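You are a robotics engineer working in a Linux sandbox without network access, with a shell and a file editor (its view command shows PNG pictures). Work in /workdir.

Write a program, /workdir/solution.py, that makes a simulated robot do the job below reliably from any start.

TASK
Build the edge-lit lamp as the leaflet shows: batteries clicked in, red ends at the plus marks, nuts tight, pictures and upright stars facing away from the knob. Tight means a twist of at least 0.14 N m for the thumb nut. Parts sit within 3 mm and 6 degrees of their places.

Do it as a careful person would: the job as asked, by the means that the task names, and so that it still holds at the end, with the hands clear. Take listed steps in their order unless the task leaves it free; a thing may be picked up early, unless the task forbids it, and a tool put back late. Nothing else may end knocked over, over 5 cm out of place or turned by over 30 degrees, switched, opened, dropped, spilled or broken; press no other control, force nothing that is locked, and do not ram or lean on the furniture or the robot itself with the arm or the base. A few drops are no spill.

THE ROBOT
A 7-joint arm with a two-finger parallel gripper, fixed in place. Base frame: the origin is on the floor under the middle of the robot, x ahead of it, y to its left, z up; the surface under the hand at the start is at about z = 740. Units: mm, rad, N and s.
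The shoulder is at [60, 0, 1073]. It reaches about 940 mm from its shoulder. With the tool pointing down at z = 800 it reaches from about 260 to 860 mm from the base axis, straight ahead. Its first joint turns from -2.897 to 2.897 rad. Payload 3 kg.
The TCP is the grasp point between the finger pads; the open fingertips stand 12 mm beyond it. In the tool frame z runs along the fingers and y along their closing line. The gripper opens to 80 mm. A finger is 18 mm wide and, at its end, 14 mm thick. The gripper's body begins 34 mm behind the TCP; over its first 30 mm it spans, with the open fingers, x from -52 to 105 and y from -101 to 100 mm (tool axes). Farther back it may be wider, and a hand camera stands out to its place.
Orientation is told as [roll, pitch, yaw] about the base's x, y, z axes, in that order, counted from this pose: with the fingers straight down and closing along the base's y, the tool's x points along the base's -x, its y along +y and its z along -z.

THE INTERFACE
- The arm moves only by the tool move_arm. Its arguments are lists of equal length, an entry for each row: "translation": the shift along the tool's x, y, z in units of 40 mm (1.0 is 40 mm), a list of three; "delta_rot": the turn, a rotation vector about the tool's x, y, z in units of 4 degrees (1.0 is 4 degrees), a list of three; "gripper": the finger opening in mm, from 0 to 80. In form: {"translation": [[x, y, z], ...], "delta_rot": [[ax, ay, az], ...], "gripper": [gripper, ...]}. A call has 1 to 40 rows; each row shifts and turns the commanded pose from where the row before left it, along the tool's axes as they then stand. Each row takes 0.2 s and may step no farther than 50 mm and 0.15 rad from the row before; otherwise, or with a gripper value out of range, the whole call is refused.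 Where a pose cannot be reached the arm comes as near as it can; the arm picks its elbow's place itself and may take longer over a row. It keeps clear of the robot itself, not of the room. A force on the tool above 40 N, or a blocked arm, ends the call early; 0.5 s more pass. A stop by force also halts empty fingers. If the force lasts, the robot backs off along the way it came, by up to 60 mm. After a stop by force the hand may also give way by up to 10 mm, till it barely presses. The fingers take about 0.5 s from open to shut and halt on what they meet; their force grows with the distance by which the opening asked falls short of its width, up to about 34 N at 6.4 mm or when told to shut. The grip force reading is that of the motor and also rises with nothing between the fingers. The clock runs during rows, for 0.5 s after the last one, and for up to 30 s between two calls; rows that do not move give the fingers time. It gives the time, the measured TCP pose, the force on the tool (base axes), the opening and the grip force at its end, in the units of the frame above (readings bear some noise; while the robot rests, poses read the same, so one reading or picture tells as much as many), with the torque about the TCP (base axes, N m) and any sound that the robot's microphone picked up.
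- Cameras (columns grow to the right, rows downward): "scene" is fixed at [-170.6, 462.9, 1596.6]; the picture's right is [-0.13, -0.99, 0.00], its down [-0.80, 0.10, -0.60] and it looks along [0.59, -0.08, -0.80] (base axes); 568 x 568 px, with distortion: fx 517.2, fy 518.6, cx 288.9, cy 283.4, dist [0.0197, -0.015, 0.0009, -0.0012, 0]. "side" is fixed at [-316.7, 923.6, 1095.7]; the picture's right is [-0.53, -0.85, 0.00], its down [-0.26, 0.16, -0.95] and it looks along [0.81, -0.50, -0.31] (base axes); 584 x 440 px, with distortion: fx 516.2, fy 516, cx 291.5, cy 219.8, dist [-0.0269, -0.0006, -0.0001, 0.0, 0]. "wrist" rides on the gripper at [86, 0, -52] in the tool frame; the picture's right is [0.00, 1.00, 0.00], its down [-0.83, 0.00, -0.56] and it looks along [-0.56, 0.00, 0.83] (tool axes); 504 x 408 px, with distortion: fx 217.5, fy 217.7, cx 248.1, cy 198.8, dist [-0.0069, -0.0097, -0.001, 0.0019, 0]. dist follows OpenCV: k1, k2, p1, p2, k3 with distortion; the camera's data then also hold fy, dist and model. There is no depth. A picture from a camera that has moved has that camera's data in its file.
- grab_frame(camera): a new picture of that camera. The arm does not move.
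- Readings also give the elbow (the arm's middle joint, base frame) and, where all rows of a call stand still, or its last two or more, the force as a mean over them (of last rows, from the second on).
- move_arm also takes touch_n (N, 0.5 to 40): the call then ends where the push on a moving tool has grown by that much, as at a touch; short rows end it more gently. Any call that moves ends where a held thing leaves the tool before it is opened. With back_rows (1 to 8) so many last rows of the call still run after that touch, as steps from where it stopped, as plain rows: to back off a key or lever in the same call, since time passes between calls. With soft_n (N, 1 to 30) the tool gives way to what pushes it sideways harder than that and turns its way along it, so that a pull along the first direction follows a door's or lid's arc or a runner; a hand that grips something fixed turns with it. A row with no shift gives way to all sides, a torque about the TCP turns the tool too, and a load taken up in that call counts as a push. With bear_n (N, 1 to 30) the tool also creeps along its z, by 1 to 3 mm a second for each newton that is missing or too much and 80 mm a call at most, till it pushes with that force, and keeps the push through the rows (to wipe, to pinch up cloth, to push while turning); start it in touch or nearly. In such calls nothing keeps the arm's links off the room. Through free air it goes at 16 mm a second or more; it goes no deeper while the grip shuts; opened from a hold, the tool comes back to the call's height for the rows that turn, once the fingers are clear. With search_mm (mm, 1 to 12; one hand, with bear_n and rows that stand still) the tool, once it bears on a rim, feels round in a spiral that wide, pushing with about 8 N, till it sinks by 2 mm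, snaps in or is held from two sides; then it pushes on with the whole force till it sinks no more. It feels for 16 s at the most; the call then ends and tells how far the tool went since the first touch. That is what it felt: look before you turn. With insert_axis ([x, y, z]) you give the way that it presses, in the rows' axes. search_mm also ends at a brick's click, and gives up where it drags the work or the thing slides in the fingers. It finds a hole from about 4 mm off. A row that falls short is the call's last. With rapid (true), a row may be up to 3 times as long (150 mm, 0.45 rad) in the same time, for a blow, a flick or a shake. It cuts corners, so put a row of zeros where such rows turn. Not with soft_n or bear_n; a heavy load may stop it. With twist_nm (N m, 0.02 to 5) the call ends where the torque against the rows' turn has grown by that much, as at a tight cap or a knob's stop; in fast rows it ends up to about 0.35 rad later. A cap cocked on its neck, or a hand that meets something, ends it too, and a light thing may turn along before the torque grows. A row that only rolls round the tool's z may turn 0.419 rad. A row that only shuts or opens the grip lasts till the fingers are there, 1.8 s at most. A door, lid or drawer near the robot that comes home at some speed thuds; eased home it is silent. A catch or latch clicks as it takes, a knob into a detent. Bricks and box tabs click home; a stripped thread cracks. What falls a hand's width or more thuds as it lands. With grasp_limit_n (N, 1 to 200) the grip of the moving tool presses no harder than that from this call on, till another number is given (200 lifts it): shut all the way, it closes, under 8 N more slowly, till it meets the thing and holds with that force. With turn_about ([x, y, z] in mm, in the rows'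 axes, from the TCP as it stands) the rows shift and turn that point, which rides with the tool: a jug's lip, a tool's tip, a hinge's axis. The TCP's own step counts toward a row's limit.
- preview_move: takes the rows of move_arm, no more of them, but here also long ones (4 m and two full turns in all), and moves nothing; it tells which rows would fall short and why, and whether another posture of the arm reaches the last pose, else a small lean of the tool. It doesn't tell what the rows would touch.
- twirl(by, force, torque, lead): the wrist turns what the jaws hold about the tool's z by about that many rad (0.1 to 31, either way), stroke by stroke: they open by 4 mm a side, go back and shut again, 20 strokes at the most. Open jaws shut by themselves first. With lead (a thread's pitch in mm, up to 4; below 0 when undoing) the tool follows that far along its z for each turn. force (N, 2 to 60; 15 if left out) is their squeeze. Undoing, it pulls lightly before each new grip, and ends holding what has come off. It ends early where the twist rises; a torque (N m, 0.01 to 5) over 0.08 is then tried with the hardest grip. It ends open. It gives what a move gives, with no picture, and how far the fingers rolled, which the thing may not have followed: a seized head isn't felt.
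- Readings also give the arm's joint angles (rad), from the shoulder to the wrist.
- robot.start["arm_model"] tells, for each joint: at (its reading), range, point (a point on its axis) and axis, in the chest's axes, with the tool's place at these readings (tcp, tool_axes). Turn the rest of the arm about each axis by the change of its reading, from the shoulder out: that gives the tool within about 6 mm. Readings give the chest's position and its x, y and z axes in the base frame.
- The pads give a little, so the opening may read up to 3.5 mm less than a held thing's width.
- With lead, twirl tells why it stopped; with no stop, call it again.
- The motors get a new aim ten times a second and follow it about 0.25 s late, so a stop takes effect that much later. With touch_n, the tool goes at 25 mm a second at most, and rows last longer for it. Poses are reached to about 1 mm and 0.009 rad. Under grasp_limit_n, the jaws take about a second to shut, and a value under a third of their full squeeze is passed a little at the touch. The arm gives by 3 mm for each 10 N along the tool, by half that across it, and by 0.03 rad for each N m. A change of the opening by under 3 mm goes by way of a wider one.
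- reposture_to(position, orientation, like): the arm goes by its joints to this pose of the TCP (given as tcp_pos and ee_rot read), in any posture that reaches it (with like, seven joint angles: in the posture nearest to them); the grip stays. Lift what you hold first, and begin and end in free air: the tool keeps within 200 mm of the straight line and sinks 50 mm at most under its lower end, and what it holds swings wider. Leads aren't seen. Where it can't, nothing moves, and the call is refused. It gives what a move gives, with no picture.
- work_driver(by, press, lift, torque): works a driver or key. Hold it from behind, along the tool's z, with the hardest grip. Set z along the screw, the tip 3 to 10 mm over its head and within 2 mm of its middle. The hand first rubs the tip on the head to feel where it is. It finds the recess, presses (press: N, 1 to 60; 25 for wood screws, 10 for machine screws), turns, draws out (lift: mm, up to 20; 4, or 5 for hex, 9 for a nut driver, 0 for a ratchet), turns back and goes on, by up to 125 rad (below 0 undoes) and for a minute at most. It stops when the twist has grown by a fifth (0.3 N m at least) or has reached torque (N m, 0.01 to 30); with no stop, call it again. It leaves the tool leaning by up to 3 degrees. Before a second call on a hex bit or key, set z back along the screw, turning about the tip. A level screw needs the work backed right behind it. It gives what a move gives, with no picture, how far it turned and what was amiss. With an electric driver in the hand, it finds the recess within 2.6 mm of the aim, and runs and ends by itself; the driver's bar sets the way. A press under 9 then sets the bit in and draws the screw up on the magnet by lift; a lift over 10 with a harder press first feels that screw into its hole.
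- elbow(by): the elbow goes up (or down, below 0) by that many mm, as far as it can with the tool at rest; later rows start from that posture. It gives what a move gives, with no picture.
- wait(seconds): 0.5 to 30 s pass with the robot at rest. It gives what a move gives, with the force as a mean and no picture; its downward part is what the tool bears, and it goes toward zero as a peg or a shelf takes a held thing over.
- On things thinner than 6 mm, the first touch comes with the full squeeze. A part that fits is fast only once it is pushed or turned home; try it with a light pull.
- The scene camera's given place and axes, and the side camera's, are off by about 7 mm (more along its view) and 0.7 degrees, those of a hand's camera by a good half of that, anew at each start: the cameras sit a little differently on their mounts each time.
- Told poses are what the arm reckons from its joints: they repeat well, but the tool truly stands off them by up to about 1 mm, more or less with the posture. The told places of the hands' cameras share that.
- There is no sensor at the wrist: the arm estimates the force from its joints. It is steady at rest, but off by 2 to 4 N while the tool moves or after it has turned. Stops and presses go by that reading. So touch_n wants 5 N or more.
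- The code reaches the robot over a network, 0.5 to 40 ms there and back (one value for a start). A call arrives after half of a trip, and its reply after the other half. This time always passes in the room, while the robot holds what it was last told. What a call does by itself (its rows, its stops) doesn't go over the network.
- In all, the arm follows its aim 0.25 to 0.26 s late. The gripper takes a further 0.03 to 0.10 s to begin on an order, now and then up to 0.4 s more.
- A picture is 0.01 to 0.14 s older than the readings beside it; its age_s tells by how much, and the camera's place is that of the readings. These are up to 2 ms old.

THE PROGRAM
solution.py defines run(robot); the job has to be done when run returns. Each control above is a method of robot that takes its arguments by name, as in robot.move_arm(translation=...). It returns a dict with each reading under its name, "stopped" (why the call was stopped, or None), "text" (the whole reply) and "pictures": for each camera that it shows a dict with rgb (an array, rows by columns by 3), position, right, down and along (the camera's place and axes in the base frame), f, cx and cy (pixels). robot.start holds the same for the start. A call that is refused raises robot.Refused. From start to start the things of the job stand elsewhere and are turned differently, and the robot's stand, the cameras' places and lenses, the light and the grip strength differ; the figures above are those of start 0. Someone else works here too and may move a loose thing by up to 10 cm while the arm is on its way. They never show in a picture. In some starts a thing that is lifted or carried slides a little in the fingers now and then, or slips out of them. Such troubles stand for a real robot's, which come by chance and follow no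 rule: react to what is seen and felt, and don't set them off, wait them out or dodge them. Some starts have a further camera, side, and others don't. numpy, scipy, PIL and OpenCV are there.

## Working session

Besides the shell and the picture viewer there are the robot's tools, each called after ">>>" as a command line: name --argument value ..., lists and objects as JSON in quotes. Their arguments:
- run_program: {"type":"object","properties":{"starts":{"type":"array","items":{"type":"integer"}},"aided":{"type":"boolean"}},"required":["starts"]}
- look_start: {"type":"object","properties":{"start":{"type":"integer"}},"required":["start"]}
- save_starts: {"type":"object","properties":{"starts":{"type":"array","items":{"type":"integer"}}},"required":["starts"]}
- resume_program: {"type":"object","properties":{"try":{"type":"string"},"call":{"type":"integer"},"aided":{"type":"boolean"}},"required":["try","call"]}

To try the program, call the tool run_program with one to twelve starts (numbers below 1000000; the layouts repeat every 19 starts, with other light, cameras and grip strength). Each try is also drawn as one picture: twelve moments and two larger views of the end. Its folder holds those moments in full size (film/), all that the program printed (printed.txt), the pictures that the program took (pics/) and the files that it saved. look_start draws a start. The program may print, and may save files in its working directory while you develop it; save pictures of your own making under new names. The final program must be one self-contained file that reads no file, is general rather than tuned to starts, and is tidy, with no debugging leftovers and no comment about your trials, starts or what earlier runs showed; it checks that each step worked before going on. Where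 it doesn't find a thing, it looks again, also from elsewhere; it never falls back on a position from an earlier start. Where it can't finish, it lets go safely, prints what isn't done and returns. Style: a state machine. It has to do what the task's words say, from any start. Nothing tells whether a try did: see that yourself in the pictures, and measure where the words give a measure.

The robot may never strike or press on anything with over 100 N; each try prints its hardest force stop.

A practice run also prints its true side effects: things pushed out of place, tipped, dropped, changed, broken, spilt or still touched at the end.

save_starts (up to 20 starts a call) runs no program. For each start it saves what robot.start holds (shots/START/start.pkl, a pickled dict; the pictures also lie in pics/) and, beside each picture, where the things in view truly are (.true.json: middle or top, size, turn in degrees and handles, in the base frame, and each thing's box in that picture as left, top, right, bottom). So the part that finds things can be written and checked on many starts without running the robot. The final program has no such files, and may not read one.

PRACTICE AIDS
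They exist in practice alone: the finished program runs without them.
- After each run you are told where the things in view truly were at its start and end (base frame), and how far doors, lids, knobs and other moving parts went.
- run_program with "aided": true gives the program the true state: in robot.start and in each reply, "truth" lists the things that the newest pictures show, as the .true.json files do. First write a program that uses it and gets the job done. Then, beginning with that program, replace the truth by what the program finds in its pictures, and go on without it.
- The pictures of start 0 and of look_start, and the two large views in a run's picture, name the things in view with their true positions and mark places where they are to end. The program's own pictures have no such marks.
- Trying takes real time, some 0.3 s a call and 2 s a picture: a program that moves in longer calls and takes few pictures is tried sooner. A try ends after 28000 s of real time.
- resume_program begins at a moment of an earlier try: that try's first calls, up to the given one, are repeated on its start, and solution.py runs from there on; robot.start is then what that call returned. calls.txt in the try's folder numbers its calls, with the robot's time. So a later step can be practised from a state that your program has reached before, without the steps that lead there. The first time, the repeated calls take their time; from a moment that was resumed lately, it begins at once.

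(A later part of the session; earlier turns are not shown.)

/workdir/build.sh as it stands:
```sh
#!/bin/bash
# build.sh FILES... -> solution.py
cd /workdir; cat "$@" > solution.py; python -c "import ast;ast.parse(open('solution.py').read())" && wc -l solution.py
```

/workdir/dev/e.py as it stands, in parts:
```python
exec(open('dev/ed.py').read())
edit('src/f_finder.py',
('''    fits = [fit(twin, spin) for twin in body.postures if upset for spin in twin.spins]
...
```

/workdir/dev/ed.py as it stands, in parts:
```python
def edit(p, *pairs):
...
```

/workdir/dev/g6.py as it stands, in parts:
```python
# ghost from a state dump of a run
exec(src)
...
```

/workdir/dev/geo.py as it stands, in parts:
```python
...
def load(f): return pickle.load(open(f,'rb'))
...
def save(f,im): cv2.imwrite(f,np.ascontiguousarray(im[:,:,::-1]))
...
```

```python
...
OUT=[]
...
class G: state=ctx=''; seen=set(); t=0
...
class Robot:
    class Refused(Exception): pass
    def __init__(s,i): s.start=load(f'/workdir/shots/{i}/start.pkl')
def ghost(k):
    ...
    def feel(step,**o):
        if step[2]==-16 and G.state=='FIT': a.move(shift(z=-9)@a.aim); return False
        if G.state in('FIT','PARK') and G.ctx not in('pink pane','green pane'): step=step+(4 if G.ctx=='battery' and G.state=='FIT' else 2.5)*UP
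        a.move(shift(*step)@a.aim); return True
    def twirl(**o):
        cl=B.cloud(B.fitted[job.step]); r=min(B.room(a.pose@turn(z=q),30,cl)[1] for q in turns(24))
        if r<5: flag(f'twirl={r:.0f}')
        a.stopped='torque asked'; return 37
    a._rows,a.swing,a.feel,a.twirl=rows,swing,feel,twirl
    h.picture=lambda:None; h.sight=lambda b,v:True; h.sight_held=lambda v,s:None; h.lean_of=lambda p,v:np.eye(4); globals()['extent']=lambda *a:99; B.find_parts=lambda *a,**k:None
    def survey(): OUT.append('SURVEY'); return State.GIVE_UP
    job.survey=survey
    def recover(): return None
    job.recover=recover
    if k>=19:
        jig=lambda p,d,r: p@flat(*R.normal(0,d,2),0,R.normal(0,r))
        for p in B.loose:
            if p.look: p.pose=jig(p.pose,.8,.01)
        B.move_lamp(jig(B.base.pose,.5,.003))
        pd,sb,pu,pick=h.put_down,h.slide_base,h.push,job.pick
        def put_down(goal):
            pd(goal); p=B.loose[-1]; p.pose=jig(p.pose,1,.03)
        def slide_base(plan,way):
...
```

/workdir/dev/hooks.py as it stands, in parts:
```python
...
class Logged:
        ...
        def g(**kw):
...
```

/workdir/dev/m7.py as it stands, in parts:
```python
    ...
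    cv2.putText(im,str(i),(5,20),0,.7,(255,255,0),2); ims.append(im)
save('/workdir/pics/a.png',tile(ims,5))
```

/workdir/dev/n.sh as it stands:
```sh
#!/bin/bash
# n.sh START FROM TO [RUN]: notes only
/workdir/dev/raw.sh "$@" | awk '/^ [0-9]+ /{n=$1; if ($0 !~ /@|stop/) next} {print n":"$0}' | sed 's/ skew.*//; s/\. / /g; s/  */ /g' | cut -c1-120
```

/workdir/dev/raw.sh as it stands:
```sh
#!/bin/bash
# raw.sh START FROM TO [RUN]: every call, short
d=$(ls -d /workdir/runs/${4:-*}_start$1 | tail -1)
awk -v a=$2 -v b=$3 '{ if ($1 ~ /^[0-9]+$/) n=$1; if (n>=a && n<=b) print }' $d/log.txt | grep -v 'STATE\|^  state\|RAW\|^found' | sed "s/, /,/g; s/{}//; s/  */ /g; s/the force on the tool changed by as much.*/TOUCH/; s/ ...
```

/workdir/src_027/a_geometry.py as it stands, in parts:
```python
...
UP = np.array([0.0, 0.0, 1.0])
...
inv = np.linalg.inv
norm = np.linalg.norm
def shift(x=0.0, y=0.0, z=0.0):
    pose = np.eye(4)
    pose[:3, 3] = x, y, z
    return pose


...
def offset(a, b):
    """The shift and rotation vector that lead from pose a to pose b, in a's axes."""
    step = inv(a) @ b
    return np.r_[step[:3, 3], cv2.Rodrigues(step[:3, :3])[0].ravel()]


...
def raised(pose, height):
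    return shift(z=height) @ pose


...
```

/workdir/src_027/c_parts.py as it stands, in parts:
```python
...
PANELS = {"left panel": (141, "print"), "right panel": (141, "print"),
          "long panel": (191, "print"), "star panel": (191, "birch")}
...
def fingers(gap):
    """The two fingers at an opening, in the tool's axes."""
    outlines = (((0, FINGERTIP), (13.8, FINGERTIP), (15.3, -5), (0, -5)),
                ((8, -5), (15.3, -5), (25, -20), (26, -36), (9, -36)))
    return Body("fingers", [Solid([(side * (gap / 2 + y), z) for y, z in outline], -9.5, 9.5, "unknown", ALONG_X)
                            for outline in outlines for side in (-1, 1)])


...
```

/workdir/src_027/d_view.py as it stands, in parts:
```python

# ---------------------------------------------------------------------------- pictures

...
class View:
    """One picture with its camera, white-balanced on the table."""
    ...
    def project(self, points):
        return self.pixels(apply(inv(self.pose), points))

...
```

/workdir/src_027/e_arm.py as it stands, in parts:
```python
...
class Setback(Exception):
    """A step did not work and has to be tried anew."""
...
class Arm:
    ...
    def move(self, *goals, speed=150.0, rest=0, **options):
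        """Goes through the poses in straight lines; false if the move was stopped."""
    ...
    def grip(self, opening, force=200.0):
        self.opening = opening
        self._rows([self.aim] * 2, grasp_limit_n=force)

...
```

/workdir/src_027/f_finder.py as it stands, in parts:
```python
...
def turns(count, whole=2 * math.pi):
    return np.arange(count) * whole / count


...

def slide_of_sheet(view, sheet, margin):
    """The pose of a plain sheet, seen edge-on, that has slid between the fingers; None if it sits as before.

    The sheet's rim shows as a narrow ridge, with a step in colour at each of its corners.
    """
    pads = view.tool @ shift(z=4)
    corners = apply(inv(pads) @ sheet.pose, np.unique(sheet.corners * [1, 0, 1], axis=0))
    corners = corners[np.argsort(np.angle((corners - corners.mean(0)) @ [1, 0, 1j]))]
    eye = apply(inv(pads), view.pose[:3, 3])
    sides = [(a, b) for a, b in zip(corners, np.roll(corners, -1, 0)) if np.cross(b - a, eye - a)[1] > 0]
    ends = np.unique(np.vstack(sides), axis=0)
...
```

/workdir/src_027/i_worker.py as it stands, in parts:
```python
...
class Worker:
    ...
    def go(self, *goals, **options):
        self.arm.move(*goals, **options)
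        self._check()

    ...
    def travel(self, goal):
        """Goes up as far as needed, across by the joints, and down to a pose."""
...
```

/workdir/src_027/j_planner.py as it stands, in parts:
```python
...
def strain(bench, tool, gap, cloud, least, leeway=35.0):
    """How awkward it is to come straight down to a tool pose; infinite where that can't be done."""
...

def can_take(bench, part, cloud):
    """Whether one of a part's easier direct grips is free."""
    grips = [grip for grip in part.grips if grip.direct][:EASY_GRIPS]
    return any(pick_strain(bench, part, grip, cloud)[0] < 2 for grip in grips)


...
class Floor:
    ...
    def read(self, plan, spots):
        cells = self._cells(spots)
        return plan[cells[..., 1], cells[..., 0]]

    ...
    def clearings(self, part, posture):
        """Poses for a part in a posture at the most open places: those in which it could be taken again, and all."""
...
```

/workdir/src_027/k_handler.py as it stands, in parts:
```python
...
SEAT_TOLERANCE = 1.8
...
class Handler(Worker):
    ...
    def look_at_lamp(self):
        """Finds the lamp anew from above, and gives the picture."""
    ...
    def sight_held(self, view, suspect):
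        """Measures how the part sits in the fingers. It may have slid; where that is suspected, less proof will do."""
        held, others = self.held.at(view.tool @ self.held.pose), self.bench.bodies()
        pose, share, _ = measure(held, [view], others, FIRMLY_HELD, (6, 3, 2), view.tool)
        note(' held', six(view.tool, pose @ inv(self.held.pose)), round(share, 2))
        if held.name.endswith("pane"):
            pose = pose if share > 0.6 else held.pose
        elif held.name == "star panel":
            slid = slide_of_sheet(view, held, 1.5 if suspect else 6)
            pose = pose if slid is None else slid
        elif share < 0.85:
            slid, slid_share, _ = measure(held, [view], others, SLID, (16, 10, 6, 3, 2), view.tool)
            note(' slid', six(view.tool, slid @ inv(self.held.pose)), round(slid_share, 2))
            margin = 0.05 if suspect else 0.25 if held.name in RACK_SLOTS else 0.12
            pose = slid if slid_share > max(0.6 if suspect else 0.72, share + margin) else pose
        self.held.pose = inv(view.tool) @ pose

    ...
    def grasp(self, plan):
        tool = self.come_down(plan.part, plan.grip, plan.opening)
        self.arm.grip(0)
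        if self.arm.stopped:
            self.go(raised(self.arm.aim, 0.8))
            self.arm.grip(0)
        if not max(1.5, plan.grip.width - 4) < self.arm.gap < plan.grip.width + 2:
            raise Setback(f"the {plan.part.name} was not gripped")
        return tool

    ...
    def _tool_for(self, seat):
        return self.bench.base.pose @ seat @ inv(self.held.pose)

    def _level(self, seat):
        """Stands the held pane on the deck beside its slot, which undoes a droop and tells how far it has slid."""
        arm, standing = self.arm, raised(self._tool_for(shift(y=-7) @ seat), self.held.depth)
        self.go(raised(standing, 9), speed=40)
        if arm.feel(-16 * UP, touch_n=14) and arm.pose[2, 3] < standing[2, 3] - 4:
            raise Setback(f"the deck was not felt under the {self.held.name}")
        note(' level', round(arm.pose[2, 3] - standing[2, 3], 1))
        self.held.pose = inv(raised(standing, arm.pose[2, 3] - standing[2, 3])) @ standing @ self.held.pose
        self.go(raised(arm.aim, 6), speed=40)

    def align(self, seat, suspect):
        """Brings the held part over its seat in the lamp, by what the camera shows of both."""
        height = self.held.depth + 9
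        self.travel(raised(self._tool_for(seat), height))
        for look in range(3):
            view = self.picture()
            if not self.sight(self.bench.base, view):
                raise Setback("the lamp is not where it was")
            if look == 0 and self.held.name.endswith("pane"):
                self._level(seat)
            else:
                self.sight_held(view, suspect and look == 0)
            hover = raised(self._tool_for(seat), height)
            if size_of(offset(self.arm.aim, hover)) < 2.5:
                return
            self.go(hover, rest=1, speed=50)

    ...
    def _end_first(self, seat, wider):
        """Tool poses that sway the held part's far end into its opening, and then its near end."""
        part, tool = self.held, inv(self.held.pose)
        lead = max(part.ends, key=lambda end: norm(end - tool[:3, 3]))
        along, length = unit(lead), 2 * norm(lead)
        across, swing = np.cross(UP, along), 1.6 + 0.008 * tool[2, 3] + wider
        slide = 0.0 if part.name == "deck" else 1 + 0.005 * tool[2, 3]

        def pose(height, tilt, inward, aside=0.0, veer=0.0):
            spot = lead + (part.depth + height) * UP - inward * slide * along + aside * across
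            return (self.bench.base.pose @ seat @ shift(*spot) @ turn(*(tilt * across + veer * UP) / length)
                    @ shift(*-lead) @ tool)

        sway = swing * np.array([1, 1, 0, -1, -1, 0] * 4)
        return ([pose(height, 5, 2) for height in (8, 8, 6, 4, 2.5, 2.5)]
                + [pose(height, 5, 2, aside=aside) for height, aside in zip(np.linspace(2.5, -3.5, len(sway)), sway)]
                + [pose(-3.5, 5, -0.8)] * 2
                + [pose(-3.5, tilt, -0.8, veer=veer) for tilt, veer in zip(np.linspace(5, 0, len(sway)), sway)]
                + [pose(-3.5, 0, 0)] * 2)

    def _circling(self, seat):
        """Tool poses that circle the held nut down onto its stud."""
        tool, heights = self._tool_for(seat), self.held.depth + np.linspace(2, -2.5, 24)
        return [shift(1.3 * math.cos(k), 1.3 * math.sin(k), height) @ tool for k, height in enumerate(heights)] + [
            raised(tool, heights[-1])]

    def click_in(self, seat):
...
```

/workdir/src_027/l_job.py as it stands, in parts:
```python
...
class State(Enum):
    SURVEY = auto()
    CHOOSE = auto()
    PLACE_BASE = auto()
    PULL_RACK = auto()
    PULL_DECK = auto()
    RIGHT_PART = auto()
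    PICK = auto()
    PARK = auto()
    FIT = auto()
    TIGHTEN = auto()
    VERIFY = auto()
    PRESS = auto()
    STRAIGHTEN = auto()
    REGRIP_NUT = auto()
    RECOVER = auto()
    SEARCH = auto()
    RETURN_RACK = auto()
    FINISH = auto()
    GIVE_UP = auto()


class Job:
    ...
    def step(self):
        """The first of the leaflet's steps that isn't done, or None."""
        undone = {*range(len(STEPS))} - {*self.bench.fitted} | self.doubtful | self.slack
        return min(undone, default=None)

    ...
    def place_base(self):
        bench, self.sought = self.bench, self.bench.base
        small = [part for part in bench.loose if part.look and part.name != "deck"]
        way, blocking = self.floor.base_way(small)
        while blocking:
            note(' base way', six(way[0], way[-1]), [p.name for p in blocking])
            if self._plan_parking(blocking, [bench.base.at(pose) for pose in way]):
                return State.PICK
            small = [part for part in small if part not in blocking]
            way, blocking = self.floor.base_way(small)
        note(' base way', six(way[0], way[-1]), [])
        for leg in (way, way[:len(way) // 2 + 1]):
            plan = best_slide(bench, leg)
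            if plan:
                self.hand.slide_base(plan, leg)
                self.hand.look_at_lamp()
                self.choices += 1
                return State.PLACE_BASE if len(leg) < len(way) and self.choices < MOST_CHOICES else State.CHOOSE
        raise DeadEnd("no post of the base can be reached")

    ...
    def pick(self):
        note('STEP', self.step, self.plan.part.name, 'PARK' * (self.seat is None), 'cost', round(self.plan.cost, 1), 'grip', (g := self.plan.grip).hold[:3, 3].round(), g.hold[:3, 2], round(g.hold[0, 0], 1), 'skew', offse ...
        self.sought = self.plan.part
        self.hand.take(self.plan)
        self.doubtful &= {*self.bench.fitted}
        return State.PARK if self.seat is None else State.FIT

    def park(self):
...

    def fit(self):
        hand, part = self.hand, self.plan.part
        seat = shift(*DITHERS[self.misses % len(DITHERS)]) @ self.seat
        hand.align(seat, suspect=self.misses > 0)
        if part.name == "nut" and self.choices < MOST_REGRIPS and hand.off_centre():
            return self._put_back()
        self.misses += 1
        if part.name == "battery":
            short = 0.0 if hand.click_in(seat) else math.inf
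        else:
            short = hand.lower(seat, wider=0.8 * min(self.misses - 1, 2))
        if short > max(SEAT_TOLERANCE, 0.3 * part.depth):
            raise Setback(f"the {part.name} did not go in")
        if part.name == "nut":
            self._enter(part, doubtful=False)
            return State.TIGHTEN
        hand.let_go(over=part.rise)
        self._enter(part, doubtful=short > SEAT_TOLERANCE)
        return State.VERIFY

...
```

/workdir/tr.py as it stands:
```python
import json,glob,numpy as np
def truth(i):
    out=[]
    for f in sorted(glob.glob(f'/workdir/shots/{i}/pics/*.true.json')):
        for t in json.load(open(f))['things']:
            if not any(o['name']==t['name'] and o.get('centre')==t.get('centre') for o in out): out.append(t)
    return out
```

```bash
cd /workdir; dev/raw.sh 102 304 372 027 | grep -v '^ [0-9]* repo' | cut -c1-135
```

```text
 304 m 6 {8.0} [631.1,137.1,779.4] [0.001,-0.452,2.468] F[1.0,-0.9,-0.5] g18.0/0.1 
 305 m 3 {8.0} [631.1,137.4,776.0] [0.001,-0.452,2.468] F[0.4,0.1,-0.4] g18.0/0.0 
 306 m 2 GRIP [631.1,137.1,776.1] [0.001,-0.45,2.468] F[-0.2,-0.2,-0.5] g3.4/22.7 
 307 m 5 [630.8,137.4,811.0] [0.001,-0.45,2.468] F[0.5,0.6,-1.2] g3.4/22.9 
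 308 m 5 [630.6,137.0,945.3] [0.004,-0.452,2.468] F[0.4,1.0,-0.8] g3.4/23.4 
 310 m 13 [393.4,519.7,823.4] [-0.002,-0.452,0.865] F[-0.1,1.7,-1.2] g3.4/23.0 
 311 picture
 seen base [-0.1 0.2 0.4 -1.3 0.6 -1.5] 0.91
 held [ 0.1 -0.1 -0.2 0.5 2. -1. ] 1.0
 312 m 40 [395.4,520.6,815.8] [0.003,-0.436,0.862] F[-0.1,1.2,-2.7] g3.4/22.8 
 313 m 18 [392.7,521.2,813.5] [0.002,-0.452,0.854] F[0.9,2.7,0.6] g3.4/22.1 
 entered [-1.6 0.7 -1.7 -0.2 0. 1.7]
 314 m 19 {8.0} [393.7,522.5,809.8] [0.004,-0.456,0.854] F[1.2,0.7,0.6] g3.6/23.2 @ 6:TOUCH
 short 28.8
 315 m 18 {8.0} [393.7,522.5,809.8] [0.004,-0.456,0.854] F[1.3,1.0,1.6] g3.6/22.9 @ 4:TOUCH
 short 28.8
SETBACK the long panel did not go in
 316 m 6 [393.8,522.5,853.8] [0.004,-0.456,0.854] F[0.2,0.9,0.0] g3.6/22.3 
 317 m 1 [393.8,522.2,874.8] [0.004,-0.456,0.854] F[0.1,0.4,1.0] g3.6/22.9 
 319 m 4 [516.0,546.5,939.5] [-0.002,0.299,0.871] F[0.2,1.1,1.8] g3.6/22.8 
 320 picture
 seen base [-0.1 -0.2 -0.1 -0.2 -0.1 2.4] 0.95
 321 m 2 [515.8,546.2,971.0] [-0.002,0.299,0.871] F[-1.1,0.3,-0.7] g3.6/22.8 
 323 m 6 [392.8,519.9,823.3] [0.002,-0.452,0.859] F[0.4,0.3,1.6] g3.6/23.5 
 324 picture
 seen base [ 0.1 0.3 0.4 -1.4 0.6 -1.7] 0.92
 held [ 1.2 0. -0.1 0.1 0.6 0.3] 0.75
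 slid [ 1.6 0. -0.9 0.3 68.6 0.3] 0.73
 325 m 40 [395.8,520.6,815.9] [0.004,-0.433,0.869] F[0.2,-0.5,0.4] g3.6/23.1 
 326 m 18 [393.0,520.7,813.3] [0.004,-0.452,0.857] F[0.6,-0.2,1.2] g3.4/23.6 
 entered [-0.3 0.2 -1.6 -3.1 0.7 -0. ]
 327 m 19 {8.0} [393.3,520.5,808.5] [0.004,-0.452,0.857] F[-0.1,0.1,0.5] g3.6/23.2 @ 7:TOUCH
 short 27.1
 328 m 17 {8.0} [393.0,520.3,808.6] [0.004,-0.452,0.857] F[-0.2,-0.1,1.0] g3.6/22.8 @ 4:TOUCH
 short 27.2
SETBACK the long panel did not go in
 329 m 6 [393.1,520.1,851.4] [0.004,-0.452,0.857] F[-0.5,0.7,-0.2] g3.6/23.2 
 330 m 1 [393.1,520.1,875.1] [0.004,-0.452,0.857] F[-0.9,1.6,-1.0] g3.6/23.1 
 332 m 4 [515.7,545.9,939.4] [-0.005,0.302,0.872] F[-2.1,0.5,0.4] g3.6/22.8 
 333 picture
 seen base [-0.3 -0.2 -0.1 -0.2 -0.1 1.5] 0.95
 334 m 2 [516.0,546.0,970.0] [-0.005,0.302,0.872] F[-0.8,1.3,-1.1] g3.6/22.3 
 336 m 6 [394.7,521.7,823.8] [0.004,-0.455,0.859] F[0.0,1.5,0.8] g3.6/23.1 
 337 picture
 seen base [ 0.4 0.4 0.3 -1.2 0.5 -1.3] 0.89
 held [ 0.8 -0. -0. 0.1 0.4 -0.1] 0.54
 slid [ 1.5 0. -0.8 0. 34.9 0. ] 0.59
 338 m 40 [397.5,521.8,816.2] [0.002,-0.434,0.876] F[0.1,-1.1,-0.4] g3.6/23.4 
 339 m 18 [395.3,523.3,813.7] [0.002,-0.449,0.855] F[-0.3,0.6,-0.2] g3.4/22.7 
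 entered [-0.9 0. -1.4 -0.1 4.1 1.8]
 340 m 19 {8.0} [394.7,523.3,808.6] [0.002,-0.45,0.854] F[0.0,0.2,1.5] g3.6/23.5 @ 6:TOUCH
 short 26.8
 341 m 17 {8.0} [394.7,523.2,808.6] [0.002,-0.452,0.854] F[-0.5,0.3,0.9] g3.6/22.7 @ 4:TOUCH
 short 26.8
SETBACK the long panel did not go in
 342 m 6 [394.4,522.7,852.2] [0.002,-0.452,0.855] F[0.0,-0.1,-0.8] g3.4/23.2 
 343 m 1 [394.1,522.6,875.1] [0.002,-0.452,0.855] F[0.5,0.5,-1.8] g3.4/23.4 
 345 m 4 [515.4,545.9,939.4] [0.0,0.302,0.876] F[-1.3,0.3,1.4] g3.6/23.0 
 346 picture
 seen base [ 0.5 -0.1 -0.1 0. -0. -6.1] 0.95
 347 m 2 [515.7,546.1,969.9] [0.0,0.302,0.876] F[-1.0,0.2,-1.4] g3.6/22.6 
 349 m 6 [393.4,521.1,824.5] [0.0,-0.452,0.853] F[1.0,-0.2,-0.1] g3.6/23.1 
 350 picture
 seen base [ 0.5 0.2 0.4 -1.3 0.7 -1.8] 0.89
 held [ 0.7 0. -0. 0.2 0.4 -0.1] 0.58
 slid [ 1.1 0. -0.6 0. 19.9 0.1] 0.57
 351 m 40 [396.3,521.8,816.4] [0.0,-0.44,0.864] F[0.2,-0.9,-1.2] g3.6/23.1 
 352 m 18 [393.4,522.1,813.2] [-0.004,-0.456,0.85] F[1.1,-0.3,0.0] g3.6/23.1 
 entered [-0.2 0.2 -0.9 4.9 -2.5 -0.8]
 353 m 19 {8.0} [393.3,522.2,808.6] [-0.004,-0.456,0.852] F[-1.1,0.2,1.0] g3.6/22.7 @ 7:TOUCH
 short 26.6
 354 m 17 {8.0} [393.2,522.1,808.6] [-0.004,-0.456,0.852] F[-0.3,-0.1,-0.8] g3.6/22.8 @ 4:TOUCH
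 short 26.6
SETBACK the long panel did not go in
 355 m 6 [393.7,521.4,852.0] [-0.004,-0.454,0.85] F[-1.2,0.0,-2.2] g3.6/23.0 
 356 m 1 [393.1,521.5,876.3] [-0.004,-0.454,0.852] F[0.1,0.4,-1.8] g3.6/22.4 
 358 m 4 [516.3,546.8,938.9] [0.002,0.3,0.874] F[-1.4,-1.4,-0.5] g3.6/22.3 
 359 picture
 seen base [-0.2 0. -0.1 -0. -0. 1.8] 0.95
 360 m 2 [516.3,546.7,969.6] [0.002,0.3,0.874] F[-1.8,0.8,-2.1] g3.6/22.8 
 362 m 6 [393.3,523.0,825.5] [0.005,-0.455,0.848] F[-1.8,-3.6,1.0] g3.4/22.8 
 363 picture
 seen base [ 2.8 0.7 0.4 -1.4 0.5 -18.9] 0.91
 held [-0. 0.1 0. 1.1 -0. 0.3] 0.84
 slid [ 0.1 0.1 0. 1.4 -0.2 0.2] 0.82
 364 m 2 [395.2,528.2,824.9] [0.003,-0.452,0.834] F[-0.3,-1.3,-0.7] g3.4/22.8 
 365 picture
 seen base [ 1.8 0.5 0.4 -1.4 0.5 -11.2] 0.88
 held [-0.1 -0. 0. 1.2 -0. -0.6] 0.85
 slid [-0.3 -0. 0.2 1.2 7.7 -0.6] 0.85
 366 m 2 [396.2,531.1,824.8] [0.004,-0.452,0.826] F[0.2,-0.3,-1.5] g3.4/23.7 
 367 picture
 seen base [ 0.3 0.2 0.5 -1.4 1.1 0.1] 0.89
 held [-0. 0. 0. 1.3 -0.1 -0.4] 0.88
 368 m 40 [398.7,530.5,815.4] [0.002,-0.433,0.833] F[-2.4,-2.6,-0.6] g3.4/22.6 
 369 m 18 [396.3,531.4,812.4] [0.005,-0.454,0.819] F[0.4,-2.1,-0.5] g3.4/22.3 
 entered [-0. -0.2 -0.1 0.7 -0.6 0.9]
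 370 m 19 {8.0} [395.8,531.8,780.9] [0.005,-0.457,0.819] F[-0.6,-1.8,3.9] g3.4/22.8 
 short -1.1
 371 m 2 GRIP [395.9,531.8,780.9] [0.005,-0.456,0.82] F[-1.6,-0.5,-0.4] g15.5/0.1 
 372 m 4 [395.8,531.4,808.3] [0.005,-0.456,0.82] F[0.9,1.6,-1.6] g15.5/0.0 
```

```bash
cd /workdir; sed -n 180,186p src/f_finder.py; cat > /tmp/e1.py <<'EOF'
exec(open('dev/ed.py').read())
s=open('src/f_finder.py').read()
i=s.index('\n\ndef slide_of_sheet')
open('src/f_finder.py','w').write(s[:i])
edit('src/k_handler.py',
('''        elif held.name == "star panel":
            slid = slide_of_sheet(view, held, 1.5 if suspect else 6)
            pose = pose if slid is None else slid
        elif share < 0.85:
''','''        elif share < 0.85 and held.name != "star panel":
'''),
('''            self.go(raised(self.arm.aim, 0.8))
''','''            self.arm.move(raised(self.arm.aim, 0.8))
'''),
('''    def _level(self, seat):
        """Stands the held pane on the deck beside its slot, which undoes a droop and tells how far it has slid."""
        arm, standing = self.arm, raised(self._tool_for(shift(y=-7) @ seat), self.held.depth)
        self.go(raised(standing, 9), speed=40)
        if arm.feel(-16 * UP, touch_n=14) and arm.pose[2, 3] < standing[2, 3] - 4:
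            raise Setback(f"the deck was not felt under the {self.held.name}")
''','''    def level(self, standing, height, force):
        """Stands the held sheet on something flat, which undoes a tilt and tells how far it has slid."""
        arm = self.arm
        self.go(raised(standing, height), speed=40)
        if arm.feel(-1.8 * height * UP, touch_n=force) and arm.pose[2, 3] < standing[2, 3] - height / 2:
            raise Setback(f"nothing was felt under the {self.held.name}")
'''),
('''                self._level(seat)
''','''                self.level(raised(self._tool_for(shift(y=-7) @ seat), self.held.depth), height=9, force=14)
'''),
('''        sway = swing * np.array([1, 1, 0, -1, -1, 0] * 4)
        return ([pose(height, 5, 2) for height in (8, 8, 6, 4, 2.5, 2.5)]
                + [pose(height, 5, 2, aside=aside) for height, aside in zip(np.linspace(2.5, -3.5, len(sway)), sway)]
                + [pose(-3.5, 5, -0.8)] * 2
                + [pose(-3.5, tilt, -0.8, veer=veer) for tilt, veer in zip(np.linspace(5, 0, len(sway)), sway)]
                + [pose(-3.5, 0, 0)] * 2)
''','''        sway = swing * np.array([1, 1, 0, -1, -1, 0] * 4)
        asides, sunk, inward, outward = sway, 3.5, 2.0, 0.8
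        if part.name in PANELS:
            broad = (swing + 0.011 * norm(lead - tool[:3, 3])) * np.sin(turns(12))
            asides, sunk, inward, outward = np.r_[sway, broad], 7.5, 2.4, 2.2
        heights, tilt = np.linspace(2.5, -sunk, len(asides)), sunk + 1.5
        closing = np.linspace((tilt, -0.8), (0, -outward), len(sway))
        return ([pose(height, tilt, inward) for height in (8, 8, 6, 4, 2.5, 2.5)]
                + [pose(height, tilt, inward, aside=aside) for height, aside in zip(heights, asides)]
                + [pose(-sunk, *closing[0])] * 2
                + [pose(-sunk, *stage, veer=veer) for stage, veer in zip(closing, sway)]
                + [pose(-sunk, 0, 0)] * 2)
'''))
edit('src/j_planner.py',
('''def can_take(''','''def best_stand(bench, tools, now):
    """The easiest of the tool poses at which a held panel would stand on the table, or None."""
    cloud = bench.cloud()
    costs = [strain(bench, tool, 4, cloud, 5) + norm(offset(now, tool)[3:]) / 2 + rank / 40
             for rank, tool in enumerate(tools)]
    return tools[np.argmin(costs)] if min(costs, default=math.inf) < math.inf else None


def can_take('''))
edit('src/l_job.py',
('''    FIT = auto()
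''','''    LEVEL = auto()
    FIT = auto()
'''),
('''        return State.PARK if self.seat is None else State.FIT
''','''        return State.PARK if self.seat is None else self._fitting()

    def _fitting(self):
        return State.LEVEL if self.misses and self.plan.part.name in PANELS else State.FIT
'''),
('''    def fit(self):
''','''    def level(self):
        """Stands the held panel on bare table, since a miss may have turned it between the fingers."""
        hand, part, hold = self.hand, self.plan.part, self.plan.grip.hold
        standing = best_stand(self.bench, [spot @ hold for spot in self.floor.clearings(part, part)[1]], hand.arm.pose)
        if standing is not None:
            hand.held.pose = inv(hold)
            hand.travel(raised(standing, 50))
            hand.level(standing, height=16, force=20)
        return State.FIT

    def fit(self):
'''),
('''        hand.align(seat, suspect=self.misses > 0)
''','''        hand.align(seat, suspect=self.misses > 0 and part.name not in PANELS)
'''),
('''        if short > max(SEAT_TOLERANCE, 0.3 * part.depth):
''','''        if short > max(SEAT_TOLERANCE, 0.3 * part.depth * (part.name not in PANELS)):
'''),
('''        hand.look_at_lamp()
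        return State.FIT
''','''        hand.look_at_lamp()
        return self._fitting()
'''))
edit('dev/ghost.py',
("if step[2]==-16 and G.state=='FIT': a.move(shift(z=-9)@a.aim); return False","if o.get('touch_n') in (14,20) and G.state in('FIT','LEVEL'): a.move(shift(*step/1.8)@a.aim); G.state=='LEVEL' and OUT.append(f'level{a.aim[:2,3].round()}'); return False"),
("    h.picture=lambda:None;","""    if os.environ.get('MISS'):
        low=h.lower
        h.lower=lambda seat,wider: low(seat,wider)+5*(h.held.name in PANELS and wider==0)
    h.picture=lambda:None;"""),
("    job.recover=recover\n","    if not os.environ.get('MISS'): job.recover=recover\n"))
EOF
python /tmp/e1.py; tail -12 src/f_finder.py; grep -n "def turns" -A3 src/a_geometry.py; head -5 dev/p1.py | cut -c1-200
```

```text
    if body.name == "nut" and len(twin.spins) == 1:
        upright, _, inverted = body.postures
        twin = (inverted if upside_down(twin, view, body.solids is inverted.solids) else upright).at(twin.pose)
    return twin, share, doubt


def slide_of_sheet(view, sheet, margin):
        twin, share, _ = found
        return ((share - 0.5) * extent(twin, view, others) * (1.0 if twin.lies_like(body) else 0.85)
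                + 0.1 * coverage(twin, view, others))

    if not (upset and body.postures):
        return fit(body, 0.0)
    fits = [fit(twin, spin) for twin in body.postures for spin in twin.spins]
    twin, share, doubt = max([fit(body, 0.0)] + [found for found in fits if found[1] > 0.55], key=evidence)
    if body.name == "nut" and len(twin.spins) == 1:
        upright, _, inverted = body.postures
        twin = (inverted if upside_down(twin, view, body.solids is inverted.solids) else upright).at(twin.pose)
    return twin, share, doubt
# offline planning through a whole job, from saved surveys
exec(open('/workdir/dev/dv.py').read())
def bench_of(i):
    d=glob.glob(f'/workdir/runs/007_start{i}')
    cs=[load(f) for f in pics(f'007_start{i}')[:3]] if d and i!=4 else [load(f'/workdir/runs/006_start{i}/s{k}.pkl') for k in range(3)]
```

```bash
cd /workdir; cat > /tmp/e2.py <<'EOF'
exec(open('dev/ed.py').read())
edit('src/k_handler.py',
('''(0, -outward), len(sway))''','''(tilt - 5, -outward), len(sway))'''),
('''                + [pose(-sunk, 0, 0)] * 2)
''','''                + [pose(-sunk, tilt - 5, 0), pose(-sunk, 0, 0)])
'''))
EOF
python /tmp/e2.py; grep -n "def turns" -A3 src/*.py; sed -n 1,12p dev/dv.py | cut -c1-160; MISS=1 timeout 560 python dev/ghost.py 0:19 > /tmp/g.txt 2>&1; sed 's/park-[a-z ]*([0-9.]*) //g; s/pink pane([^)]*)//' /tmp/g.txt | cut -c1-260
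```

```text
src/f_finder.py:55:def turns(count, whole=2 * math.pi):
src/f_finder.py-56-    return np.arange(count) * whole / count
src/f_finder.py-57-
src/f_finder.py-58-
import sys,glob,time,os; sys.path[:0]=['/workdir','/workdir/dev']
for f in sorted(glob.glob('/workdir/src/[a-z]_*.py')): exec(compile(open(f).read(),f,'exec'))
from geo import load,save,tile,gam
from tr import truth
np.set_printoptions(precision=2,suppress=True,linewidth=200)
KINDS=make_kinds(); CH=Chain(load('/workdir/shots/0/start.pkl'))
def pics(d): return sorted(glob.glob(f'/workdir/runs/{d}/v*.pkl'))
def V(f,mount=None):
    if isinstance(f,tuple): f=f'/workdir/runs/{f[0]}/v{f[1]:04d}.pkl'
    c=load(f); v=View(c,c['tcp'],c['gap'],c['mount'] if mount is None else mount); v.c=c; b=Bench(CH)
    known={'base':b.base,'rack':b.rack,'mat':b.mat,'battens':b.battens,**KINDS}
    v.bodies=[(known[n].postures[q] if q else known[n]).at(p) for (n,p),q in zip(c['bodies'],c.get('quarters',[0]*99))]
0/0: [FIT battery: finger=-1.6] !THE LONG PANEL DID NOT GO IN level[195. 526.] !THE LEFT PANEL DID NOT GO IN level[195. 583.] !THE RIGHT PANEL DID NOT GO IN level[195. 583.] !THE STAR PANEL DID NOT GO IN level[195. 507.] rack28[]  The lamp is built. 20s
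1/1: base[-20. -70. 300.] [FIT battery: finger=-1.6] !THE LONG PANEL DID NOT GO IN level[234. 541.] !THE LEFT PANEL DID NOT GO IN level[290. 541.] !THE RIGHT PANEL DID NOT GO IN level[290. 541.] star panel(3.9) !THE STAR PANEL DID NOT GO IN level[290. 617.]  T
3/3: base[ -106.    -3. -1300.] [FIT battery: finger=-1.6] !THE LONG PANEL DID NOT GO IN level[155. 635.] !THE LEFT PANEL DID NOT GO IN level[155. 692.] !THE RIGHT PANEL DID NOT GO IN level[155. 692.] !THE STAR PANEL DID NOT GO IN level[155. 617.] pulldeck pul
2/2: base[-14. -52. 200.] [FIT battery: finger=-1.6] rack28[] battery(5.2) !THE LONG PANEL DID NOT GO IN level[149. 585.] !THE LEFT PANEL DID NOT GO IN level[149. 641.] !THE RIGHT PANEL DID NOT GO IN level[149. 641.] !THE STAR PANEL DID NOT GO IN level[149. 56
4/4: [FIT battery: finger=-1.6] battery(3.7) !THE LONG PANEL DID NOT GO IN level[109. 540.] !THE LEFT PANEL DID NOT GO IN level[109. 596.] !THE RIGHT PANEL DID NOT GO IN level[109. 596.] !THE STAR PANEL DID NOT GO IN level[109. 521.]  The lamp is built. 21s
5/5: base[-28. -14.   0.] [FIT battery: finger=-1.6] !THE LONG PANEL DID NOT GO IN level[220. 558.] !THE LEFT PANEL DID NOT GO IN level[270. 599.] !THE RIGHT PANEL DID NOT GO IN level[270. 599.] !THE STAR PANEL DID NOT GO IN level[194. 599.] rack45[]  green pa
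6/6: base[ -17.  -39. -100.] [FIT battery: finger=-1.6] !THE LONG PANEL DID NOT GO IN level[-49. 456.] !THE LEFT PANEL DID NOT GO IN level[-49. 513.] !THE RIGHT PANEL DID NOT GO IN level[-49. 513.] star panel(3.9) !THE STAR PANEL DID NOT GO IN level[  4. 566.]
8/8: base[-26. -30. 200.] [FIT battery: finger=-1.6] [PICK battery: finger=-2.0] !THE LONG PANEL DID NOT GO IN level[ 98. 630.] !THE LEFT PANEL DID NOT GO IN level[138. 670.] !THE RIGHT PANEL DID NOT GO IN level[138. 670.] !THE STAR PANEL DID NOT GO IN level[ 
9/9: base[-36.  -5.   0.] [FIT battery: finger=-1.6] !THE LONG PANEL DID NOT GO IN level[118. 583.] !THE LEFT PANEL DID NOT GO IN level[158. 623.] !THE RIGHT PANEL DID NOT GO IN level[158. 623.] !THE STAR PANEL DID NOT GO IN level[105. 569.]  [FIT pink pane: p
7/7: base[   56.    58. -1600.] [FIT battery: finger=-1.6] rack130[] !THE LONG PANEL DID NOT GO IN level[551. 306.] !THE LEFT PANEL DID NOT GO IN level[671. 446.] !THE RIGHT PANEL DID NOT GO IN level[671. 446.] !THE STAR PANEL DID NOT GO IN level[538. 293.]  g
10/10: base[   5. -103.  400.] [FIT battery: finger=-1.6] battery(3.0) !THE LONG PANEL DID NOT GO IN level[170. 623.] !THE LEFT PANEL DID NOT GO IN level[170. 680.] !THE RIGHT PANEL DID NOT GO IN level[170. 680.] star panel(3.9) !THE STAR PANEL DID NOT GO IN l
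11/11: base[-35.  -9. 200.] [FIT battery: finger=-1.6] !THE LONG PANEL DID NOT GO IN level[214. 492.] !THE LEFT PANEL DID NOT GO IN level[214. 549.] !THE RIGHT PANEL DID NOT GO IN level[214. 549.] !THE STAR PANEL DID NOT GO IN level[214. 474.]  The lamp is bui
12/12: base[ -33.  -39. -800.] [FIT battery: finger=-1.6] !THE LONG PANEL DID NOT GO IN level[ 98. 586.] !THE LEFT PANEL DID NOT GO IN level[151. 639.] !THE RIGHT PANEL DID NOT GO IN level[160. 648.] !THE STAR PANEL DID NOT GO IN level[ 98. 586.] rack65[]  The
13/13: base[-27.  67. 200.] [FIT battery: finger=-1.6] battery(4.5) !THE LONG PANEL DID NOT GO IN level[154. 637.] !THE LEFT PANEL DID NOT GO IN level[154. 694.] !THE RIGHT PANEL DID NOT GO IN level[154. 694.] !THE STAR PANEL DID NOT GO IN level[154. 619.] rac
14/14: base[ -68.  -88. 1500.] [FIT battery: finger=-1.6] !THE LONG PANEL DID NOT GO IN level[226. 624.] !THE LEFT PANEL DID NOT GO IN level[226. 681.] !THE RIGHT PANEL DID NOT GO IN level[226. 681.] !THE STAR PANEL DID NOT GO IN level[226. 606.] pulldeck rack
15/15: base[ -38. -101.    0.] [FIT battery: finger=-1.6] !THE LONG PANEL DID NOT GO IN level[122. 639.] !THE LEFT PANEL DID NOT GO IN level[202. 626.] !THE RIGHT PANEL DID NOT GO IN level[202. 626.] !THE STAR PANEL DID NOT GO IN level[122. 621.] pulldeck rack
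16/16: base[-28. -28. 200.] [FIT battery: finger=-1.6] !THE LONG PANEL DID NOT GO IN level[124. 663.] !THE LEFT PANEL DID NOT GO IN level[124. 720.] !THE RIGHT PANEL DID NOT GO IN level[124. 720.] !THE STAR PANEL DID NOT GO IN level[124. 645.] pulldeck  The la
17/17: base[  75.  -49. 1900.] [FIT battery: finger=-1.6] !THE LONG PANEL DID NOT GO IN level[218. 526.] !THE LEFT PANEL DID NOT GO IN level[293. 526.] !THE RIGHT PANEL DID NOT GO IN level[293. 526.] star panel(3.9) !THE STAR PANEL DID NOT GO IN level[293. 602
18/18: base[ -49. -135.  200.] [FIT battery: finger=-1.6] battery(4.6) !THE LONG PANEL DID NOT GO IN level[190. 640.] !THE LEFT PANEL DID NOT GO IN level[190. 697.] !THE RIGHT PANEL DID NOT GO IN level[190. 697.] !THE STAR PANEL DID NOT GO IN level[190. 621.] 
```

```bash
cd /workdir; grep -c "lamp is built" /tmp/g.txt; grep -o '\[[A-Z]* [a-z ]*panel[^]]*\]' /tmp/g.txt | sort | uniq -c; cat > /tmp/p.py <<'EOF'
exec(open('/workdir/dev/dv.py').read())
import re
ims=[]
for l in open('/tmp/g.txt'):
    i=int(l.split('/')[0])
    if i not in (2,4,6,7,8,10,12,16,18): continue
    st=load(f'/workdir/shots/{i}/start.pkl'); p=st['pictures']['scene']; v=View(p); im=np.ascontiguousarray(p['rgb']).copy()
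    for x,y in re.findall(r'level\[ *(-?\d+)\. +(-?\d+)\.',l):
        q=v.project(np.array([[float(x),float(y),740.]]))[0]; cv2.circle(im,tuple(int(a) for a in q),6,(255,0,0),2)
    cv2.putText(im,str(i),(5,30),0,1,(255,0,0),2); ims.append(cv2.resize(im,(380,380)))
from PIL import Image
Image.fromarray(np.vstack([np.hstack(ims[k:k+3]) for k in (0,3,6)])).save('pics/a.png')
EOF
python /tmp/p.py
```

```text
19
```

View /workdir/pics/a.png

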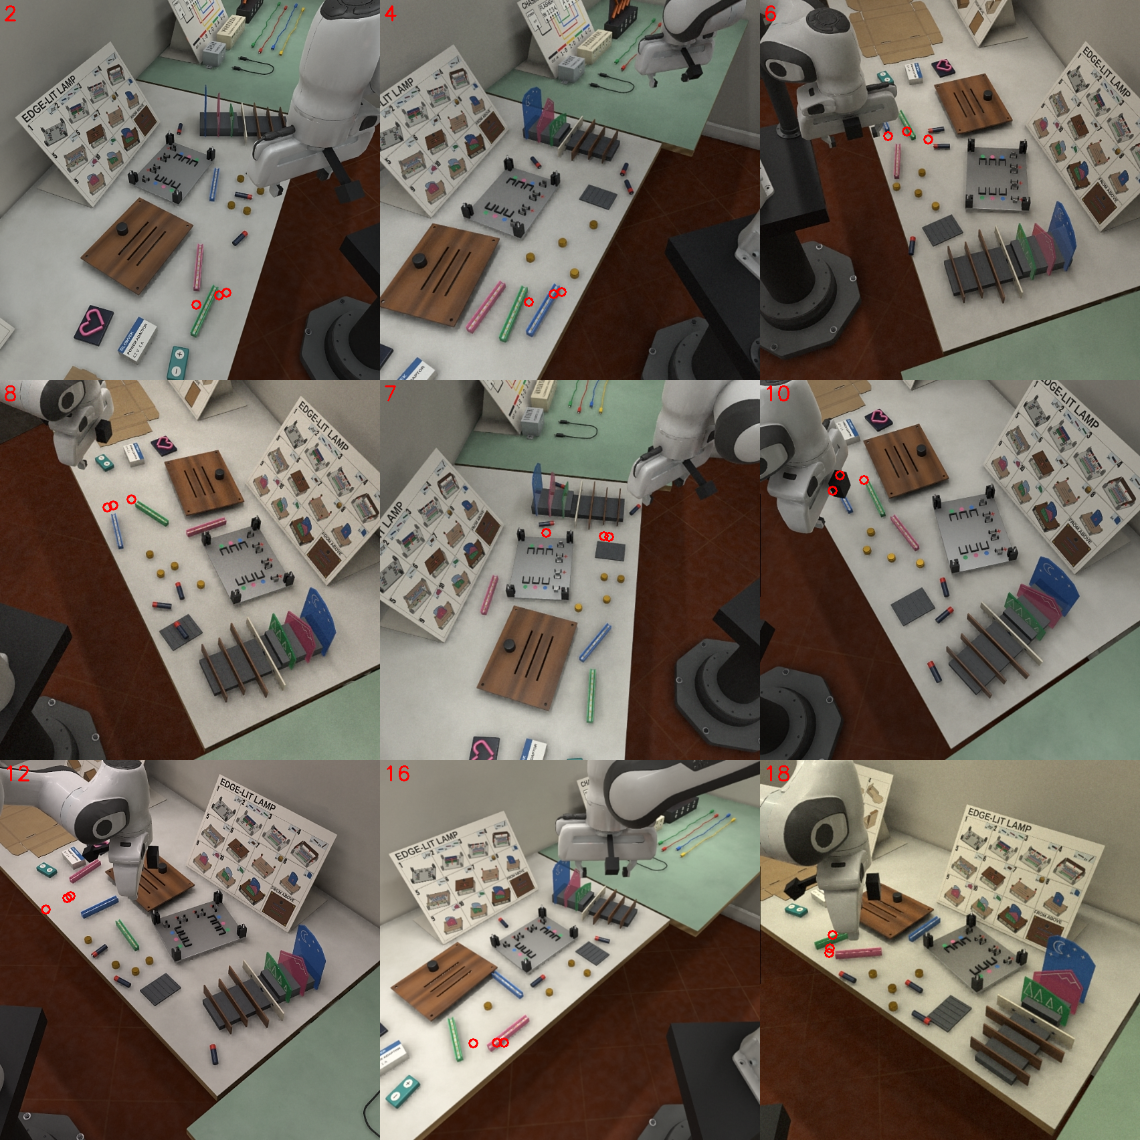

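```bash
cd /workdir; sed -i 's/^RESUME_FOR = .*/RESUME_FOR = 520/' dev/hooks.py; ./build.sh src/[a-z]_*.py dev/hooks.py; ls runs/027_start91/s02[12]* runs/027_start102/s0[23]9* runs/027_start93/s03*; grep -n "^ *22[2-4]\b" runs/027_start91/calls.txt | cut -c1-120
```

```text
2411 solution.py
runs/027_start102/s0299.pkl
runs/027_start102/s0397.pkl
runs/027_start91/s0223.pkl
runs/027_start93/s0317.pkl
runs/027_start93/s0338.pkl
222:222 344.4 s move_arm
223:223 344.4 s grab_frame
224:224 349.6 s reposture_to
```

>>> resume_program --try "027_start91" --call 223

```text
start 91: the program crashed; ended at 865 s after 222 calls; force stops 1, the hardest at 40 N; side effects: none; picture: runs/028_start91/film.png
truly, at the start (base frame, mm): lamp base middle [557.0, 616.0, 769.0], turned -36.0 degrees; green light bar middle [179.0, 672.0, 749.0], turned 154.0 degrees; pink light bar middle [247.0, 545.0, 749.0], turned -124.0 degrees; blue light bar middle [159.0, 600.0, 749.0], turned -29.0 degrees; short panel middle [535.0, 306.0, 763.0], turned -57.0 degrees; short panel middle [572.0, 329.0, 763.0], turned -57.0 degrees; long panel middle [609.0, 353.0, 763.0], turned -57.0 degrees; star panel middle [646.0, 377.0, 763.0], turned -57.0 degrees; green pane middle [683.0, 400.0, 786.0], turned -57.0 degrees; pink pane middle [720.0, 424.0, 805.0], turned -57.0 degrees; blue pane middle [757.0, 448.0, 822.0], turned -57.0 degrees; slotted deck middle [303.0, 833.0, 773.0], turned -57.0 degrees; battery middle [420.0, 532.0, 747.0], turned -77.0 degrees; battery middle [333.0, 413.0, 747.0], turned -14.0 degrees; battery middle [437.0, 294.0, 747.0], turned -91.0 degrees; thumb nut middle [315.0, 601.0, 747.0], turned -130.0 degrees
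truly, at the end (base frame, mm): lamp base middle [458.0, 547.0, 769.0], turned -41.0 degrees; green light bar middle [432.0, 517.0, 760.0], turned 139.0 degrees; pink light bar middle [450.0, 538.0, 760.0], turned 139.0 degrees; blue light bar middle [468.0, 559.0, 760.0], turned 139.0 degrees; short panel middle [382.0, 614.0, 768.0], turned 49.0 degrees; short panel middle [535.0, 480.0, 768.0], turned 49.0 degrees; long panel middle [509.0, 605.0, 768.0], turned -41.0 degrees; star panel middle [408.0, 489.0, 768.0], turned -41.0 degrees; green pane middle [683.0, 400.0, 786.0], turned -57.0 degrees; pink pane middle [720.0, 424.0, 805.0], turned -57.0 degrees; blue pane middle [757.0, 448.0, 822.0], turned -57.0 degrees; slotted deck middle [458.0, 547.0, 799.0], turned -41.0 degrees; battery middle [489.0, 584.0, 762.0], turned -41.0 degrees; battery middle [446.0, 622.0, 762.0], turned -41.0 degrees; battery middle [532.0, 547.0, 762.0], turned -41.0 degrees; thumb nut middle [315.0, 601.0, 747.0], turned -130.0 degrees
PRESS: the star panel is not in its place
PRESS: the long panel is not in its place
PRESS: the left panel is not in its place
PRESS: the right panel is not in its place
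dev time cap
```

```bash
cd /workdir; dev/n.sh 91 223 450 028 | grep -v "seen\|picture" | cut -c1-110 | head -90
```

```text
345: PROUD star panel -5.001713823816999
345:SETBACK the star panel is not in its place
350: SEATED star panel [-0.2 0.1 -0.9 1.3 7.4 0.3] 0.67
350:STEP 9 star panel cost 1.7 grip [76 0 29.] [-0.3 0 -0.96] 1.0
362: held [-0.4 0.2 0 -2 0.5 -1.1] 0.44
364: entered [-0.8 -0.3 -0.1 -0.3 -4.5 -1.9]
365: 365 m 16 {8.0} [466.3,438.1,780.9] [-0.002,-0.304,2.428] F[-0.8,0.6,0.4] g3.3/25.6 @ 16:TOUCH
365: short 0.2
371: SEATED long panel [-0 0 0 0 0 0.] 0.0
371: SEATED left panel [ 0 -0 0 0 0 0.] 0.0
371: SEATED right panel [ 0 -0 0 0 0 0.] 0.0
371: SEATED star panel [ 0.1 -0.7 -1.3 6.4 -6.6 -0.1] 0.64
377: PROUD blue bar 0.2982865576527729
385: PROUD long panel -5.401713823816976
385:SETBACK the long panel is not in its place
390:STEP 6 long panel cost 1.2 grip [57 0 30.] [-0.43 0 -0.9 ] 0.9
403: 403 m 16 {20} [238.1,591.8,770.2] [-0.002,-0.45,2.36] F[-0.6,-0.1,0.9] g3.3/26.1 @ 16:TOUCH
403: level -0.1
408: held [ 0.4 0.5 0.1 -3.6 -0.9 -1.6] 0.99
410: entered [-1.8 -0.2 2.3 -2.8 2.1 0.1]
411: 411 m 16 {8.0} [550.9,568.6,781.5] [-0.001,-0.445,2.423] F[0.8,0.6,1.5] g3.3/26.0 @ 16:TOUCH
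411: short 0.0
417: SEATED left panel [ 0 -0 0 0 0 0.] 0.0
417: SEATED right panel [-0 0 0 0 0 0.] 0.0
417: SEATED star panel [ 0 -0.8 -0.9 7.3 -11.1 -0.5] 0.67
424: PROUD left panel -4.801713823816954
424:SETBACK the left panel is not in its place
429:STEP 7 left panel cost 0.0 grip [ 0 0 27.] [ 0 0 -1.] -1.0
442: 442 m 16 {20} [197.1,632.2,767.8] [0.002,0.002,0.004] F[-0.1,-0.4,1.2] g3.3/25.7 @ 16:TOUCH
442: level 0.4
447: held [-0.9 0.1 -0.1 1.8 0.2 6.7] 0.98
449: entered [-0.1 0.4 -1 -7.2 0.2 1.3]
450: 450 m 16 {8.0} [381.7,611.4,779.0] [0.001,-0.007,0.857] F[-0.4,0.4,1.7] g3.3/25.7 @ 16:TOUCH
450: short 0.3
```

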